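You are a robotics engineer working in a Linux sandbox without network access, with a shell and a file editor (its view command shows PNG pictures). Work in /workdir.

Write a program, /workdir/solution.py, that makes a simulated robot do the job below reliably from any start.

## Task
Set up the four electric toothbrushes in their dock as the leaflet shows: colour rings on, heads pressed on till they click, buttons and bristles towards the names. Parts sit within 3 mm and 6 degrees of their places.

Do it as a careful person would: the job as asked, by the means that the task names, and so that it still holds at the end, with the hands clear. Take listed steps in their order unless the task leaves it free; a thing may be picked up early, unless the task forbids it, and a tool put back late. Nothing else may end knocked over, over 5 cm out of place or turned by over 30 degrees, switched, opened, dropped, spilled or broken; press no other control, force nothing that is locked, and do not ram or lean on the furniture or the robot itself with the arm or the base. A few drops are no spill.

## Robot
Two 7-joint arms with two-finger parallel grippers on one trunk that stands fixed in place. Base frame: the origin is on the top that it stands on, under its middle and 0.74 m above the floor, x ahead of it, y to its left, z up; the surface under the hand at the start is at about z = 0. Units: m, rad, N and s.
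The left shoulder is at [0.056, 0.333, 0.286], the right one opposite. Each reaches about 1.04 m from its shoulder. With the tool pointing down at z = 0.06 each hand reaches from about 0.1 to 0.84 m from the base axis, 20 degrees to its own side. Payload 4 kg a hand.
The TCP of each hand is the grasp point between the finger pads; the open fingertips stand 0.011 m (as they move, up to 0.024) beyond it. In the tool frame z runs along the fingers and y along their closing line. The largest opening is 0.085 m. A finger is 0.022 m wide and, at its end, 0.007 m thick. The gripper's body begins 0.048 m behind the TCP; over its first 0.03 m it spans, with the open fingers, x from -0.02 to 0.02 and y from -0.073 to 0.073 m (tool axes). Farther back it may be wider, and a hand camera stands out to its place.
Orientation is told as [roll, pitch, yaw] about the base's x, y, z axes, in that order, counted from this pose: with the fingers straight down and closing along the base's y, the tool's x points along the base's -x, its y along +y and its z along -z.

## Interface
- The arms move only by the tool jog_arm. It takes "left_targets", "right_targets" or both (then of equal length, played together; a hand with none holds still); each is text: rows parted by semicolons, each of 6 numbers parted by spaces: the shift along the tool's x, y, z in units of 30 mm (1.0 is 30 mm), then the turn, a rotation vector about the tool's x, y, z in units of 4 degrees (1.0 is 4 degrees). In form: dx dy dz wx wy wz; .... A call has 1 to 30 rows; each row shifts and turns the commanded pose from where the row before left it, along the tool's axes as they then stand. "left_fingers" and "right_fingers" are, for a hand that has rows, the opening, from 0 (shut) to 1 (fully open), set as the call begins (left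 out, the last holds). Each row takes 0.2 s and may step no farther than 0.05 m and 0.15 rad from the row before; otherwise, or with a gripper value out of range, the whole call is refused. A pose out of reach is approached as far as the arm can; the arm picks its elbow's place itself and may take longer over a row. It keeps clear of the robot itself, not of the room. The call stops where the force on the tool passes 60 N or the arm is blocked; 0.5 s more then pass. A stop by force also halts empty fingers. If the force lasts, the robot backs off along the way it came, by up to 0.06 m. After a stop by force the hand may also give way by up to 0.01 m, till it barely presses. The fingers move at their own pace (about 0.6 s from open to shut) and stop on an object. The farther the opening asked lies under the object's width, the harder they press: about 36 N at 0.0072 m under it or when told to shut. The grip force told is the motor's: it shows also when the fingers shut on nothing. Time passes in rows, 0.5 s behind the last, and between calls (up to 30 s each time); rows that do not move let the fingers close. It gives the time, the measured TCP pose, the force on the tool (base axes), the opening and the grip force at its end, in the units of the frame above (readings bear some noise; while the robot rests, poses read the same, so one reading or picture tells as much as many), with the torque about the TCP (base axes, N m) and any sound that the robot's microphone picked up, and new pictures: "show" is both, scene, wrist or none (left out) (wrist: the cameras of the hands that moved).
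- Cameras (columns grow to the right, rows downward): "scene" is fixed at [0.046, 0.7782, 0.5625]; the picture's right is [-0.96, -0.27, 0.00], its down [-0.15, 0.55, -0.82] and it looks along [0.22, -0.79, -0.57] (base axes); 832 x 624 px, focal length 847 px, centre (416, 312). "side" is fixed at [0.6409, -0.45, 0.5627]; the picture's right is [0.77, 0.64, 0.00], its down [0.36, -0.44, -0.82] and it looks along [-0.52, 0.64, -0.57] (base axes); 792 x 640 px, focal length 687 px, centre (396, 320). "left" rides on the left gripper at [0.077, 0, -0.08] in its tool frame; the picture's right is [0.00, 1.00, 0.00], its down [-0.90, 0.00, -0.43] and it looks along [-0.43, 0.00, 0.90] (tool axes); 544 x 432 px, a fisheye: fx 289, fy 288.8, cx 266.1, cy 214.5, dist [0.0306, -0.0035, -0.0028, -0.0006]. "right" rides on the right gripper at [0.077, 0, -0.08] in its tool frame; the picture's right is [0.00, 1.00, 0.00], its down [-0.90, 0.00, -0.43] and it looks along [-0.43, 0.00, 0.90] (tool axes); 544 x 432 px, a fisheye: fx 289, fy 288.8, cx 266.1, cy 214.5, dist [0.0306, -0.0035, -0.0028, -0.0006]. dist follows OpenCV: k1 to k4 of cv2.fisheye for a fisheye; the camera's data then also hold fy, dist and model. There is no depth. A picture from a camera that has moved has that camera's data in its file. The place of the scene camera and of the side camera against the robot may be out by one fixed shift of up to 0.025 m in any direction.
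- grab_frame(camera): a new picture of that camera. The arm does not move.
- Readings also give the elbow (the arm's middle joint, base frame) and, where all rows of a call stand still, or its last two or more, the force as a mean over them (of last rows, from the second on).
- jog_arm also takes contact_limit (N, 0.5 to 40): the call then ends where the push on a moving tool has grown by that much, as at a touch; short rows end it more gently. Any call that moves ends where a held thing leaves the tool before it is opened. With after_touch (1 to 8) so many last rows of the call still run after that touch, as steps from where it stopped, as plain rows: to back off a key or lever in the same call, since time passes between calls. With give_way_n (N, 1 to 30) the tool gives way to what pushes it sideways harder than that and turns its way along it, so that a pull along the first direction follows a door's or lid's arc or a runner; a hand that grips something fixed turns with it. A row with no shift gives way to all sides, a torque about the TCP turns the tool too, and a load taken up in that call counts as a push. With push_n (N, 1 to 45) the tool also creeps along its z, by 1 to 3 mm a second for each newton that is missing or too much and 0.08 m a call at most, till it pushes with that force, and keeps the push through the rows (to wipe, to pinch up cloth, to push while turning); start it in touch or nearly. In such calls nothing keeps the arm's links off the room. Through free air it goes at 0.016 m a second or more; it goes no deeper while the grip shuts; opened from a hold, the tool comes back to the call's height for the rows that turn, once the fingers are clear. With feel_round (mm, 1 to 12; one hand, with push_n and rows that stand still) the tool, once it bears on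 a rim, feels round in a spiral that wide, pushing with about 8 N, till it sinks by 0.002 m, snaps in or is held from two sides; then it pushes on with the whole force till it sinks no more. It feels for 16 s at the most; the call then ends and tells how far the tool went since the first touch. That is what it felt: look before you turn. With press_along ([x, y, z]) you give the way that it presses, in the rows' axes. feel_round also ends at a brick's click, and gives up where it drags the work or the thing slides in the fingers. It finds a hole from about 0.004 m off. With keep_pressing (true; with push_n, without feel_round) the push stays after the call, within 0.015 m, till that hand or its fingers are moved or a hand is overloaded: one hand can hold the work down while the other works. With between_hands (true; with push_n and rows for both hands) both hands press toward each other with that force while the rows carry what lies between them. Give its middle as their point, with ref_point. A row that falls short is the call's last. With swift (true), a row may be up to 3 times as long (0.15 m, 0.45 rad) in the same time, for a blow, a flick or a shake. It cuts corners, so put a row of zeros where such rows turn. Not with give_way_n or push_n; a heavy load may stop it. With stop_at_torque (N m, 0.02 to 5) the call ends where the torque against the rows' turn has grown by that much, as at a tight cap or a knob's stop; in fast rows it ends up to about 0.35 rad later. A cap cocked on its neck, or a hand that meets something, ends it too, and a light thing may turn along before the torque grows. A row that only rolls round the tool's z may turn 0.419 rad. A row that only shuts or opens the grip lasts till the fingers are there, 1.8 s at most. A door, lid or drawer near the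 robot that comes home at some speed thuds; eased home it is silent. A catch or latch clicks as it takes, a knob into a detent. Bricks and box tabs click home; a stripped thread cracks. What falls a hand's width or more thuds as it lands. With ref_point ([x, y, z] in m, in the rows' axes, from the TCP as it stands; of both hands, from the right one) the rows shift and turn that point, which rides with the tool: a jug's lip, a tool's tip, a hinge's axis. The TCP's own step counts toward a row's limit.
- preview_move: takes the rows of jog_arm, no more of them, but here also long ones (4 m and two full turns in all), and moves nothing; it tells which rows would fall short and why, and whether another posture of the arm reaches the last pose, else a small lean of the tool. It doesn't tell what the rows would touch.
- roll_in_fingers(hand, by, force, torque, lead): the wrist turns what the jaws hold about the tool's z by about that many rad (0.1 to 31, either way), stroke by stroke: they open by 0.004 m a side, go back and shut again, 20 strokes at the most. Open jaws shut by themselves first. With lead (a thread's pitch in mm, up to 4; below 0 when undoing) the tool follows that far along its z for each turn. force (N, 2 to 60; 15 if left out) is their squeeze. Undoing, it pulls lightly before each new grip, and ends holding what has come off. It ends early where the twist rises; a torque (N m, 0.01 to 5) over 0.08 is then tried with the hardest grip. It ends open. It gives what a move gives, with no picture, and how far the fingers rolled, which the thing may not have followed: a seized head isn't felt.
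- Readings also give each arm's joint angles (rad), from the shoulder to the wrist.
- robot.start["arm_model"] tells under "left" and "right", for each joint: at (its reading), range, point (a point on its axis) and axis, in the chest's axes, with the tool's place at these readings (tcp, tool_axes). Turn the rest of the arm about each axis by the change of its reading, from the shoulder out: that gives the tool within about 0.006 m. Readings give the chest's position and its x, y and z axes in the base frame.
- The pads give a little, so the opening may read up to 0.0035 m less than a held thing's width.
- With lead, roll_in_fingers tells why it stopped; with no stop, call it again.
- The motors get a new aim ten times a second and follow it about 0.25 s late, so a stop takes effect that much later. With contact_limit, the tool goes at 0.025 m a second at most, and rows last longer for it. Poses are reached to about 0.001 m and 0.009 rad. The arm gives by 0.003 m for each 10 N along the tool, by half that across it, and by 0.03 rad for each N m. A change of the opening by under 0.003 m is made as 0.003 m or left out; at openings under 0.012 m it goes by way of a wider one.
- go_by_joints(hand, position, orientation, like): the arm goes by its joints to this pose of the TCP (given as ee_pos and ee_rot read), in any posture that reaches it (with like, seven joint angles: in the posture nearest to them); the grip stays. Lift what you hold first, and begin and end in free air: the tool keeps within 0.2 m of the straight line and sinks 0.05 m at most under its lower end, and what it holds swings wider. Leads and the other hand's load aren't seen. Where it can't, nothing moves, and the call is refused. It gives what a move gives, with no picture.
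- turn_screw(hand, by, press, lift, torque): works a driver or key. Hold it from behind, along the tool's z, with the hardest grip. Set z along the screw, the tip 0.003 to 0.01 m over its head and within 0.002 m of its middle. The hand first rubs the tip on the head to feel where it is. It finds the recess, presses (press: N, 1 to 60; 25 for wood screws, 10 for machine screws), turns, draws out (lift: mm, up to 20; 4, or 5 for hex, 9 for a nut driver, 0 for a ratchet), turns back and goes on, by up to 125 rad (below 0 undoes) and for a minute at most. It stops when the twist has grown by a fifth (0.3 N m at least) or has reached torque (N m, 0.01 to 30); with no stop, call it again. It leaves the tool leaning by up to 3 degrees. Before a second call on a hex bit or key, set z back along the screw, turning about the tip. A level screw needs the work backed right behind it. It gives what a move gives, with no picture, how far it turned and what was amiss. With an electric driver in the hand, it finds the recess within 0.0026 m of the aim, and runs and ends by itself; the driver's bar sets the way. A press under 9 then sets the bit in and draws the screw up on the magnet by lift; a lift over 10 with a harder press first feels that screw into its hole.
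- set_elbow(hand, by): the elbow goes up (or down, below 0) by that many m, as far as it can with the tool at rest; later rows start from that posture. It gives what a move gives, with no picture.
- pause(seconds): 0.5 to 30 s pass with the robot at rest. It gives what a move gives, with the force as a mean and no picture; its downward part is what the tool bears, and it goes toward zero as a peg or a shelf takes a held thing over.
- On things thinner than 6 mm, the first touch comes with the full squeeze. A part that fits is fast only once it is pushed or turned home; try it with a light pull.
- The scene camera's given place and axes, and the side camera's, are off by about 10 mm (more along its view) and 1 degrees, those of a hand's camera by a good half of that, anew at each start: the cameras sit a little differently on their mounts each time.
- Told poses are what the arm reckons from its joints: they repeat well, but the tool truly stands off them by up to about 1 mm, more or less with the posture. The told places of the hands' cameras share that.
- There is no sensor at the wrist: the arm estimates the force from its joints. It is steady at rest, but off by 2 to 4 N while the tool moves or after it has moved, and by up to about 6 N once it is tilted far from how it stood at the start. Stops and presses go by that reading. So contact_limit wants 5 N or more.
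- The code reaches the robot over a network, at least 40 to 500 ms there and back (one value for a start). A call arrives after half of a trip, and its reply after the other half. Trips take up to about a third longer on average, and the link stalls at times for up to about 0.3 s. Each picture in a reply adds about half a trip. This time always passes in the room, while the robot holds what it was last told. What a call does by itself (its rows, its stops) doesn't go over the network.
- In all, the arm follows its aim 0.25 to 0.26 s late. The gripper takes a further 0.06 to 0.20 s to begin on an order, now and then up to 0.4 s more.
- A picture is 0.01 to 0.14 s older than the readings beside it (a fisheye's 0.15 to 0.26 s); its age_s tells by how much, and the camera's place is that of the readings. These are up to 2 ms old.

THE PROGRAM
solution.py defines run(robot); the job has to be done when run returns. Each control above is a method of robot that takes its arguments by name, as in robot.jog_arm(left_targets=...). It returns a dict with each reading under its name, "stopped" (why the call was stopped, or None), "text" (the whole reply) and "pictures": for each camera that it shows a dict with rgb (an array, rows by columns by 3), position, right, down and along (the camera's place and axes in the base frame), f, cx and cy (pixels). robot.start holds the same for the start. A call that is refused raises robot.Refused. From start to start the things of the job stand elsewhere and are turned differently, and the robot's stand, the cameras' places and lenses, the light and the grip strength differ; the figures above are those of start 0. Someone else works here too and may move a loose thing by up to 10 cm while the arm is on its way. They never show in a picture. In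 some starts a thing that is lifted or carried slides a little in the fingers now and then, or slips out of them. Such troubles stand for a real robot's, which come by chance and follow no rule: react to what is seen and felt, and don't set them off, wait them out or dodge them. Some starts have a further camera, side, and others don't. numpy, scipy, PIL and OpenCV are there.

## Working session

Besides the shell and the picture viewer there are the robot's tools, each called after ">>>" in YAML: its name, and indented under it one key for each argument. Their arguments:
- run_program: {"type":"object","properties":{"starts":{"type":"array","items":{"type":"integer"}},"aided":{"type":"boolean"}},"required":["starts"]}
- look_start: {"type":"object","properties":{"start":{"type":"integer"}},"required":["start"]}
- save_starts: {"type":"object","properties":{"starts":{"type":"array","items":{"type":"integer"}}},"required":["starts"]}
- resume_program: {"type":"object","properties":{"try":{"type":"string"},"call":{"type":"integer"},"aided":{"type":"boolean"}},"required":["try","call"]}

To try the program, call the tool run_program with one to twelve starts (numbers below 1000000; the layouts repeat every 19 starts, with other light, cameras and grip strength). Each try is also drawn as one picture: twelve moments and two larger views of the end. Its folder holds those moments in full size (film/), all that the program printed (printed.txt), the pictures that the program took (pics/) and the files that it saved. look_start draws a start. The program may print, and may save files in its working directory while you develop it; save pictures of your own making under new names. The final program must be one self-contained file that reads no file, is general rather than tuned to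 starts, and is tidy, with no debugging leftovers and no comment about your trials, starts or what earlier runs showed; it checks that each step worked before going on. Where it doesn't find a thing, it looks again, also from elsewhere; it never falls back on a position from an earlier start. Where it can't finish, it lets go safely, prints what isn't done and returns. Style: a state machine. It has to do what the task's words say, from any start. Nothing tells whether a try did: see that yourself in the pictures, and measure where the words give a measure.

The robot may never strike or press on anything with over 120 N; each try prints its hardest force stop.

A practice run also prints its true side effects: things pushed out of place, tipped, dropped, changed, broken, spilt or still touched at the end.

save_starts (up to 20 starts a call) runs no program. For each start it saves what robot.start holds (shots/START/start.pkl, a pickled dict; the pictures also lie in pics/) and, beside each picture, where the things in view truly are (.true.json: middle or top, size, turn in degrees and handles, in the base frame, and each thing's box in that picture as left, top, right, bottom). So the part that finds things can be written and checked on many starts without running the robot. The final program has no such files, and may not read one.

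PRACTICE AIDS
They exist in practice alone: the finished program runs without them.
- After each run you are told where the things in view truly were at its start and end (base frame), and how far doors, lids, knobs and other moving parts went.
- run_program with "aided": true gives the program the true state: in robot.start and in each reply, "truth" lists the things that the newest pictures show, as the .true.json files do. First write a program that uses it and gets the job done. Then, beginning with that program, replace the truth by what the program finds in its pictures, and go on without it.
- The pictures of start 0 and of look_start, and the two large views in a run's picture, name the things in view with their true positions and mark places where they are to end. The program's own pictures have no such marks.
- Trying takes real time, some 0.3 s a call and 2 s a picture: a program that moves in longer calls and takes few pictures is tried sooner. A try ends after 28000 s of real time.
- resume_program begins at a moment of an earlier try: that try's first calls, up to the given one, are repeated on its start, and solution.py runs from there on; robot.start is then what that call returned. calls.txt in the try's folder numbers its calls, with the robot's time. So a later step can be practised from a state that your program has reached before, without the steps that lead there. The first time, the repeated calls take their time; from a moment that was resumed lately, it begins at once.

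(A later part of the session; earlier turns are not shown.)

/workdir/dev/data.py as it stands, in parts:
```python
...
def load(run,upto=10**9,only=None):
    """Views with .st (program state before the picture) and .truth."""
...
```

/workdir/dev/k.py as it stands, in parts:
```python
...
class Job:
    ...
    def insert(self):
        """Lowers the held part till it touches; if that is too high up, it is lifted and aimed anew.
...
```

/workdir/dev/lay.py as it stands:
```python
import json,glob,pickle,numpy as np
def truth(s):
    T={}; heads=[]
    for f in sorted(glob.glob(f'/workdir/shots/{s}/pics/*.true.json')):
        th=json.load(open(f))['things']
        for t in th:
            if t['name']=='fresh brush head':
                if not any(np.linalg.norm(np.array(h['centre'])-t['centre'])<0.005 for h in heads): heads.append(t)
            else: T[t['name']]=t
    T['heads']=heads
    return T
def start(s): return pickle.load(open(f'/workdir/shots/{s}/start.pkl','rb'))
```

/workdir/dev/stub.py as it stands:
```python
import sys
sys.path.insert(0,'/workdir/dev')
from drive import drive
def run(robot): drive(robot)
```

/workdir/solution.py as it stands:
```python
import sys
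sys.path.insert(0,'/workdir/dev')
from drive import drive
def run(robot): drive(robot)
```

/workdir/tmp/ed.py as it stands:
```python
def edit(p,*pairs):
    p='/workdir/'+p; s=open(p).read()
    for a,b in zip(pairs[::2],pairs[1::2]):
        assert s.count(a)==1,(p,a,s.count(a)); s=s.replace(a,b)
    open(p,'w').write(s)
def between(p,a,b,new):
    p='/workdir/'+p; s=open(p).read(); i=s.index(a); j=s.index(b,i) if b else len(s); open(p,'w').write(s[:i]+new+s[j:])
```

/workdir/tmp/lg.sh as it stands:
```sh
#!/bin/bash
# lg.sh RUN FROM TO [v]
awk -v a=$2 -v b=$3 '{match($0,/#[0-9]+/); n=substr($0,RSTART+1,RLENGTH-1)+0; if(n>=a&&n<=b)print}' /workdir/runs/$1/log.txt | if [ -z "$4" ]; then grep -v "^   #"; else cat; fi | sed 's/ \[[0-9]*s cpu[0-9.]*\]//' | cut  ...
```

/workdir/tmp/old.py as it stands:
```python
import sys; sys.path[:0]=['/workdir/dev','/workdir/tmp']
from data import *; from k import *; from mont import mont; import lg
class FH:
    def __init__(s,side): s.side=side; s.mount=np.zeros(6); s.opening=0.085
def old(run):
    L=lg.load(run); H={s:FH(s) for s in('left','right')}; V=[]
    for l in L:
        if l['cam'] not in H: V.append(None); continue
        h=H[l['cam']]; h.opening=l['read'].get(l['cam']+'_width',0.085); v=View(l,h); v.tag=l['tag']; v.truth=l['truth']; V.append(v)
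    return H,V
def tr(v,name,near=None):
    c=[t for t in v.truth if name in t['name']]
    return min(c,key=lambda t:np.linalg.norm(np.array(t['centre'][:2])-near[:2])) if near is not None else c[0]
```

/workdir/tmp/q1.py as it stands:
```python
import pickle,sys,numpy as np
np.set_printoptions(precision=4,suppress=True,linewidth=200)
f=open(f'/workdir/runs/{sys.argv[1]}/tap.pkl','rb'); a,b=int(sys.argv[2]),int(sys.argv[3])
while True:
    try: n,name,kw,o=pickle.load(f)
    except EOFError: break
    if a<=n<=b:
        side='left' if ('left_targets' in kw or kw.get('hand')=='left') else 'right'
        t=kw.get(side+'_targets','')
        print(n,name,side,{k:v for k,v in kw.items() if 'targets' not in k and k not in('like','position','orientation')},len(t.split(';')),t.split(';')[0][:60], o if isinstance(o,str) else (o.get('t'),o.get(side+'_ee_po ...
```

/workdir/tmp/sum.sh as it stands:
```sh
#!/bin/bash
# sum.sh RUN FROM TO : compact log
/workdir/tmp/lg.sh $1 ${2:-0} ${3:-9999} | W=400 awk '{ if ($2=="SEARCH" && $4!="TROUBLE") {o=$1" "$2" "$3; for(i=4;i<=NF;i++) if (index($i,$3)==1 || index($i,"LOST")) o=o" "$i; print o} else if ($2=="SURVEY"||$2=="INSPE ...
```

>>> run_program:
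  starts: [71,72,73,74,75,76]
  aided: true

```text
start 71: the program ran to its end; ended at 1020 s after 398 calls; force stops 0; side effects: none; picture: runs/024_start71/film.png
truly, at the start (base frame, m): toothbrush dock middle [0.385, -0.272, 0.017], turned -57.0 degrees; black toothbrush handle middle [0.096, -0.209, 0.085], turned 2.0 degrees; red brush ring middle [0.247, -0.288, 0.004], turned -66.0 degrees; white toothbrush handle middle [0.259, -0.116, 0.085], turned -35.0 degrees; purple brush ring middle [0.357, -0.61, 0.004], turned 80.0 degrees; pink toothbrush handle middle [0.167, -0.324, 0.085], turned -3.0 degrees; yellow brush ring middle [0.644, -0.382, 0.004], turned 154.0 degrees; green toothbrush handle middle [0.165, -0.182, 0.085], turned -67.0 degrees; blue brush ring middle [0.297, -0.375, 0.004], turned 79.0 degrees; fresh brush head middle [0.485, -0.448, 0.05], turned -57.0 degrees; fresh brush head middle [0.507, -0.481, 0.05], turned -57.0 degrees; fresh brush head middle [0.529, -0.515, 0.05], turned -57.0 degrees; fresh brush head middle [0.551, -0.548, 0.05], turned -57.0 degrees; leaflet middle [0.633, -0.101, 0.133], turned -58.0 degrees; brush head holder middle [0.52, -0.497, 0.014], turned -57.0 degrees
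truly, at the end (base frame, m): toothbrush dock middle [0.385, -0.272, 0.017], turned -57.0 degrees; black toothbrush handle middle [0.344, -0.192, 0.105], turned -57.0 degrees; red brush ring middle [0.344, -0.192, 0.164], turned -26.0 degrees; white toothbrush handle middle [0.376, -0.242, 0.105], turned -57.0 degrees; purple brush ring middle [0.375, -0.242, 0.164], turned 142.0 degrees; pink toothbrush handle middle [0.409, -0.293, 0.105], turned -58.0 degrees; yellow brush ring middle [0.409, -0.294, 0.164], turned 173.0 degrees; green toothbrush handle middle [0.441, -0.343, 0.105], turned -57.0 degrees; blue brush ring middle [0.441, -0.343, 0.164], turned 22.0 degrees; fresh brush head middle [0.342, -0.193, 0.207], turned -56.0 degrees; fresh brush head middle [0.407, -0.294, 0.207], turned -54.0 degrees; fresh brush head middle [0.44, -0.344, 0.207], turned -56.0 degrees; fresh brush head middle [0.374, -0.243, 0.207], turned -54.0 degrees
#167 Trouble in GRASP: something is not where it was
All four toothbrushes are set up.
1211s cpu 283 calls 398

start 72: the program ran to its end; ended at 719 s after 343 calls; force stops 0; side effects: none; picture: runs/024_start72/film.png
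truly, at the start (base frame, m): toothbrush dock middle [0.222, 0.042, 0.017], turned -112.0 degrees; black toothbrush handle middle [0.241, 0.328, 0.085], turned -68.0 degrees; red brush ring middle [0.132, -0.137, 0.004], turned -132.0 degrees; white toothbrush handle middle [0.375, 0.25, 0.085], turned -105.0 degrees; purple brush ring middle [0.381, -0.08, 0.004], turned -118.0 degrees; pink toothbrush handle middle [0.202, 0.267, 0.085], turned -68.0 degrees; yellow brush ring middle [0.212, -0.313, 0.004], turned 92.0 degrees; green toothbrush handle middle [0.303, 0.301, 0.085], turned -94.0 degrees; blue brush ring middle [0.384, -0.204, 0.004], turned -169.0 degrees; fresh brush head middle [0.263, -0.139, 0.05], turned -102.0 degrees; fresh brush head middle [0.255, -0.179, 0.05], turned -102.0 degrees; fresh brush head middle [0.247, -0.218, 0.05], turned -102.0 degrees; fresh brush head middle [0.239, -0.257, 0.05], turned -102.0 degrees; leaflet middle [0.551, 0.076, 0.133], turned -88.0 degrees; snake plant middle [0.645, -0.49, 0.25], turned -90.0 degrees; ninth socket switch middle [0.809, -0.355, 0.287], turned to -7.0 degrees (shut -7.0, open 7.0)
truly, at the end (base frame, m): toothbrush dock middle [0.222, 0.042, 0.017], turned -112.0 degrees; black toothbrush handle middle [0.263, 0.122, 0.105], turned -112.0 degrees; red brush ring middle [0.263, 0.123, 0.164], turned -137.0 degrees; white toothbrush handle middle [0.241, 0.066, 0.105], turned -111.0 degrees; purple brush ring middle [0.241, 0.066, 0.164], turned -124.0 degrees; pink toothbrush handle middle [0.219, 0.011, 0.105], turned -110.0 degrees; yellow brush ring middle [0.219, 0.011, 0.164], turned 69.0 degrees; green toothbrush handle middle [0.196, -0.044, 0.105], turned -111.0 degrees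; blue brush ring middle [0.196, -0.045, 0.164], turned -175.0 degrees; fresh brush head middle [0.261, 0.123, 0.207], turned -110.0 degrees; fresh brush head middle [0.239, 0.067, 0.207], turned -114.0 degrees; fresh brush head middle [0.217, 0.012, 0.207], turned -112.0 degrees; fresh brush head middle [0.195, -0.044, 0.207], turned -113.0 degrees
truly, parts that move: ninth socket switch turns from -7 (shut) to 7 (open) degrees: -7 at the start, -7 to -7 on the way, -7 at the end; tenth socket switch turns from -7 (shut) to 7 (open) degrees: 7 at the start, 7 to 7 on the way, 7 at the end
All four toothbrushes are set up.
882s cpu 102 calls 343

start 73: the program ran to its end; ended at 1597 s after 500 calls; force stops 0; side effects: none; picture: runs/024_start73/film.png
truly, at the start (base frame, m): toothbrush dock middle [0.18, 0.026, 0.017], turned -89.0 degrees; black toothbrush handle middle [0.217, 0.387, 0.085], turned -59.0 degrees; red brush ring middle [0.028, -0.102, 0.004], turned -79.0 degrees; white toothbrush handle middle [0.276, 0.266, 0.085], turned -115.0 degrees; purple brush ring middle [0.182, -0.208, 0.004], turned 132.0 degrees; pink toothbrush handle middle [0.14, 0.277, 0.085], turned -33.0 degrees; yellow brush ring middle [0.315, 0.183, 0.004], turned -157.0 degrees; green toothbrush handle middle [0.424, 0.338, 0.085], turned -94.0 degrees; blue brush ring middle [0.262, -0.228, 0.004], turned -16.0 degrees; fresh brush head middle [0.277, -0.05, 0.05], turned -86.0 degrees; fresh brush head middle [0.28, -0.09, 0.05], turned -86.0 degrees; fresh brush head middle [0.283, -0.129, 0.05], turned -86.0 degrees; fresh brush head middle [0.286, -0.169, 0.05], turned -86.0 degrees; leaflet middle [0.519, 0.058, 0.133], turned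 -107.0 degrees; brush head holder middle [0.284, -0.109, 0.014], turned -86.0 degrees; snake plant middle [0.645, -0.44, 0.25], turned -90.0 degrees
truly, at the end (base frame, m): toothbrush dock middle [0.18, 0.026, 0.017], turned -89.0 degrees; black toothbrush handle middle [0.185, 0.117, 0.105], turned -90.0 degrees; red brush ring middle [0.186, 0.117, 0.164], turned -104.0 degrees; white toothbrush handle middle [0.187, 0.057, 0.105], turned -88.0 degrees; purple brush ring middle [0.188, 0.057, 0.164], turned -87.0 degrees; pink toothbrush handle middle [0.189, -0.004, 0.105], turned -90.0 degrees; yellow brush ring middle [0.188, -0.004, 0.164], turned 155.0 degrees; green toothbrush handle middle [0.19, -0.064, 0.105], turned -88.0 degrees; blue brush ring middle [0.19, -0.064, 0.164], turned -14.0 degrees; fresh brush head middle [0.183, 0.116, 0.207], turned -88.0 degrees; fresh brush head middle [0.187, -0.004, 0.207], turned -88.0 degrees; fresh brush head middle [0.185, 0.057, 0.206], turned -86.0 degrees; fresh brush head middle [0.188, -0.064, 0.207], turned -89.0 degrees
truly, parts that move: tenth socket switch turns from -7 (shut) to 7 (open) degrees: 7 at the start, 7 to 7 on the way, 7 at the end; ninth socket switch turns from -7 (shut) to 7 (open) degrees: -7 at the start, -7 to -7 on the way, -7 at the end
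#195 Trouble in GRASP: stopped in row 9 (left hand): the held thing left the tool; the commanded pose is now the measured one
#315 Trouble in GRASP: the head of the white brush is not plain to see
All four toothbrushes are set up.
2223s cpu 923 calls 500

start 74: the program ran to its end; ended at 723 s after 344 calls; force stops 0; side effects: none; picture: runs/024_start74/film.png
truly, at the start (base frame, m): toothbrush dock middle [0.277, -0.238, 0.017], turned 99.0 degrees; black toothbrush handle middle [0.073, -0.204, 0.085], turned 4.0 degrees; red brush ring middle [0.227, -0.398, 0.004], turned -15.0 degrees; white toothbrush handle middle [0.227, -0.04, 0.085], turned -35.0 degrees; purple brush ring middle [0.564, -0.253, 0.004], turned -81.0 degrees; pink toothbrush handle middle [0.09, -0.084, 0.085], turned 26.0 degrees; yellow brush ring middle [0.585, -0.376, 0.004], turned -106.0 degrees; green toothbrush handle middle [0.151, -0.128, 0.085], turned -75.0 degrees; blue brush ring middle [0.341, -0.521, 0.004], turned -126.0 degrees; fresh brush head middle [0.429, -0.331, 0.05], turned -46.0 degrees; fresh brush head middle [0.456, -0.36, 0.05], turned -46.0 degrees; fresh brush head middle [0.484, -0.389, 0.05], turned -46.0 degrees; fresh brush head middle [0.512, -0.418, 0.05], turned -46.0 degrees; leaflet middle [0.461, 0.076, 0.133], turned -43.0 degrees; brush head holder middle [0.472, -0.373, 0.014], turned -46.0 degrees
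truly, at the end (base frame, m): toothbrush dock middle [0.277, -0.238, 0.017], turned 99.0 degrees; black toothbrush handle middle [0.283, -0.328, 0.105], turned 97.0 degrees; red brush ring middle [0.284, -0.328, 0.164], turned -5.0 degrees; white toothbrush handle middle [0.273, -0.268, 0.105], turned 99.0 degrees; purple brush ring middle [0.273, -0.267, 0.164], turned -30.0 degrees; pink toothbrush handle middle [0.265, -0.209, 0.105], turned 96.0 degrees; yellow brush ring middle [0.265, -0.21, 0.164], turned -143.0 degrees; green toothbrush handle middle [0.256, -0.15, 0.105], turned 99.0 degrees; blue brush ring middle [0.256, -0.15, 0.164], turned -41.0 degrees; fresh brush head middle [0.285, -0.327, 0.206], turned 100.0 degrees; fresh brush head middle [0.275, -0.268, 0.206], turned 99.0 degrees; fresh brush head middle [0.258, -0.149, 0.207], turned 98.0 degrees; fresh brush head middle [0.267, -0.209, 0.207], turned 100.0 degrees
All four toothbrushes are set up.
907s cpu 118 calls 344

start 75: the program ran to its end; ended at 732 s after 357 calls; force stops 0; side effects: none; picture: runs/024_start75/film.png
truly, at the start (base frame, m): toothbrush dock middle [0.363, -0.236, 0.017], turned 13.0 degrees; black toothbrush handle middle [0.1, -0.142, 0.085], turned -34.0 degrees; red brush ring middle [0.549, -0.304, 0.004], turned 19.0 degrees; white toothbrush handle middle [0.184, -0.12, 0.085], turned -88.0 degrees; purple brush ring middle [0.375, -0.584, 0.004], turned -91.0 degrees; pink toothbrush handle middle [0.258, -0.096, 0.085], turned -24.0 degrees; yellow brush ring middle [0.614, -0.574, 0.004], turned -12.0 degrees; green toothbrush handle middle [0.135, -0.057, 0.085], turned -43.0 degrees; blue brush ring middle [0.517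, -0.63, 0.004], turned 74.0 degrees; fresh brush head middle [0.466, -0.368, 0.05], turned -59.0 degrees; fresh brush head middle [0.486, -0.402, 0.05], turned -59.0 degrees; fresh brush head middle [0.507, -0.437, 0.05], turned -59.0 degrees; fresh brush head middle [0.527, -0.471, 0.05], turned -59.0 degrees; leaflet middle [0.614, -0.05, 0.133], turned -39.0 degrees; brush head holder middle [0.498, -0.418, 0.014], turned -59.0 degrees
truly, at the end (base frame, m): toothbrush dock middle [0.363, -0.236, 0.017], turned 13.0 degrees; black toothbrush handle middle [0.273, -0.248, 0.105], turned 13.0 degrees; red brush ring middle [0.273, -0.248, 0.164], turned -27.0 degrees; white toothbrush handle middle [0.332, -0.235, 0.105], turned 14.0 degrees; purple brush ring middle [0.332, -0.236, 0.164], turned 43.0 degrees; pink toothbrush handle middle [0.391, -0.222, 0.105], turned 13.0 degrees; yellow brush ring middle [0.391, -0.222, 0.164], turned -45.0 degrees; green toothbrush handle middle [0.449, -0.209, 0.105], turned 13.0 degrees; blue brush ring middle [0.45, -0.209, 0.164], turned 131.0 degrees; fresh brush head middle [0.274, -0.25, 0.206], turned 13.0 degrees; fresh brush head middle [0.391, -0.224, 0.207], turned 15.0 degrees; fresh brush head middle [0.333, -0.237, 0.207], turned 12.0 degrees; fresh brush head middle [0.451, -0.211, 0.207], turned 12.0 degrees
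All four toothbrushes are set up.
926s cpu 115 calls 357

start 76: the program ran to its end; ended at 1017 s after 482 calls; force stops 0; side effects: none; picture: runs/024_start76/film.png
truly, at the start (base frame, m): toothbrush dock middle [0.289, 0.225, 0.017], turned -171.0 degrees; black toothbrush handle middle [0.152, 0.419, 0.085], turned -41.0 degrees; red brush ring middle [0.183, -0.172, 0.004], turned 162.0 degrees; white toothbrush handle middle [0.328, 0.351, 0.085], turned -123.0 degrees; purple brush ring middle [0.242, 0.081, 0.004], turned 161.0 degrees; pink toothbrush handle middle [0.151, 0.335, 0.085], turned -19.0 degrees; yellow brush ring middle [0.298, -0.219, 0.004], turned 1.0 degrees; green toothbrush handle middle [0.38, 0.344, 0.085], turned -80.0 degrees; blue brush ring middle [0.303, 0.082, 0.004], turned 50.0 degrees; fresh brush head middle [0.197, 0.012, 0.05], turned -81.0 degrees; fresh brush head middle [0.203, -0.028, 0.05], turned -81.0 degrees; fresh brush head middle [0.209, -0.067, 0.05], turned -81.0 degrees; fresh brush head middle [0.215, -0.107, 0.05], turned -81.0 degrees; leaflet middle [0.594, 0.145, 0.133], turned -91.0 degrees; ninth socket switch middle [0.809, -0.255, 0.287], turned to -7.0 degrees (shut -7.0, open 7.0); tenth socket switch middle [0.809, -0.285, 0.287], turned to 7.0 degrees (shut -7.0, open 7.0)
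truly, at the end (base frame, m): toothbrush dock middle [0.289, 0.225, 0.017], turned -171.0 degrees; black toothbrush handle middle [0.379, 0.231, 0.105], turned -173.0 degrees; red brush ring middle [0.379, 0.231, 0.164], turned -128.0 degrees; white toothbrush handle middle [0.319, 0.222, 0.105], turned -169.0 degrees; purple brush ring middle [0.319, 0.222, 0.164], turned -145.0 degrees; pink toothbrush handle middle [0.261, 0.213, 0.105], turned -172.0 degrees; yellow brush ring middle [0.26, 0.213, 0.164], turned -81.0 degrees; green toothbrush handle middle [0.202, 0.202, 0.105], turned -172.0 degrees; blue brush ring middle [0.203, 0.203, 0.164], turned 60.0 degrees; fresh brush head middle [0.379, 0.233, 0.206], turned -172.0 degrees; fresh brush head middle [0.202, 0.205, 0.208], turned -173.0 degrees; fresh brush head middle [0.26, 0.215, 0.207], turned -171.0 degrees; fresh brush head middle [0.319, 0.224, 0.206], turned -167.0 degrees
truly, parts that move: ninth socket switch turns from -7 (shut) to 7 (open) degrees: -7 at the start, -7 to -7 on the way, -7 at the end; tenth socket switch turns from -7 (shut) to 7 (open) degrees: 7 at the start, 7 to 7 on the way, 7 at the end
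#99 Trouble in INSERT: the black handle does not go in
All four toothbrushes are set up.
1196s cpu 128 calls 482
```

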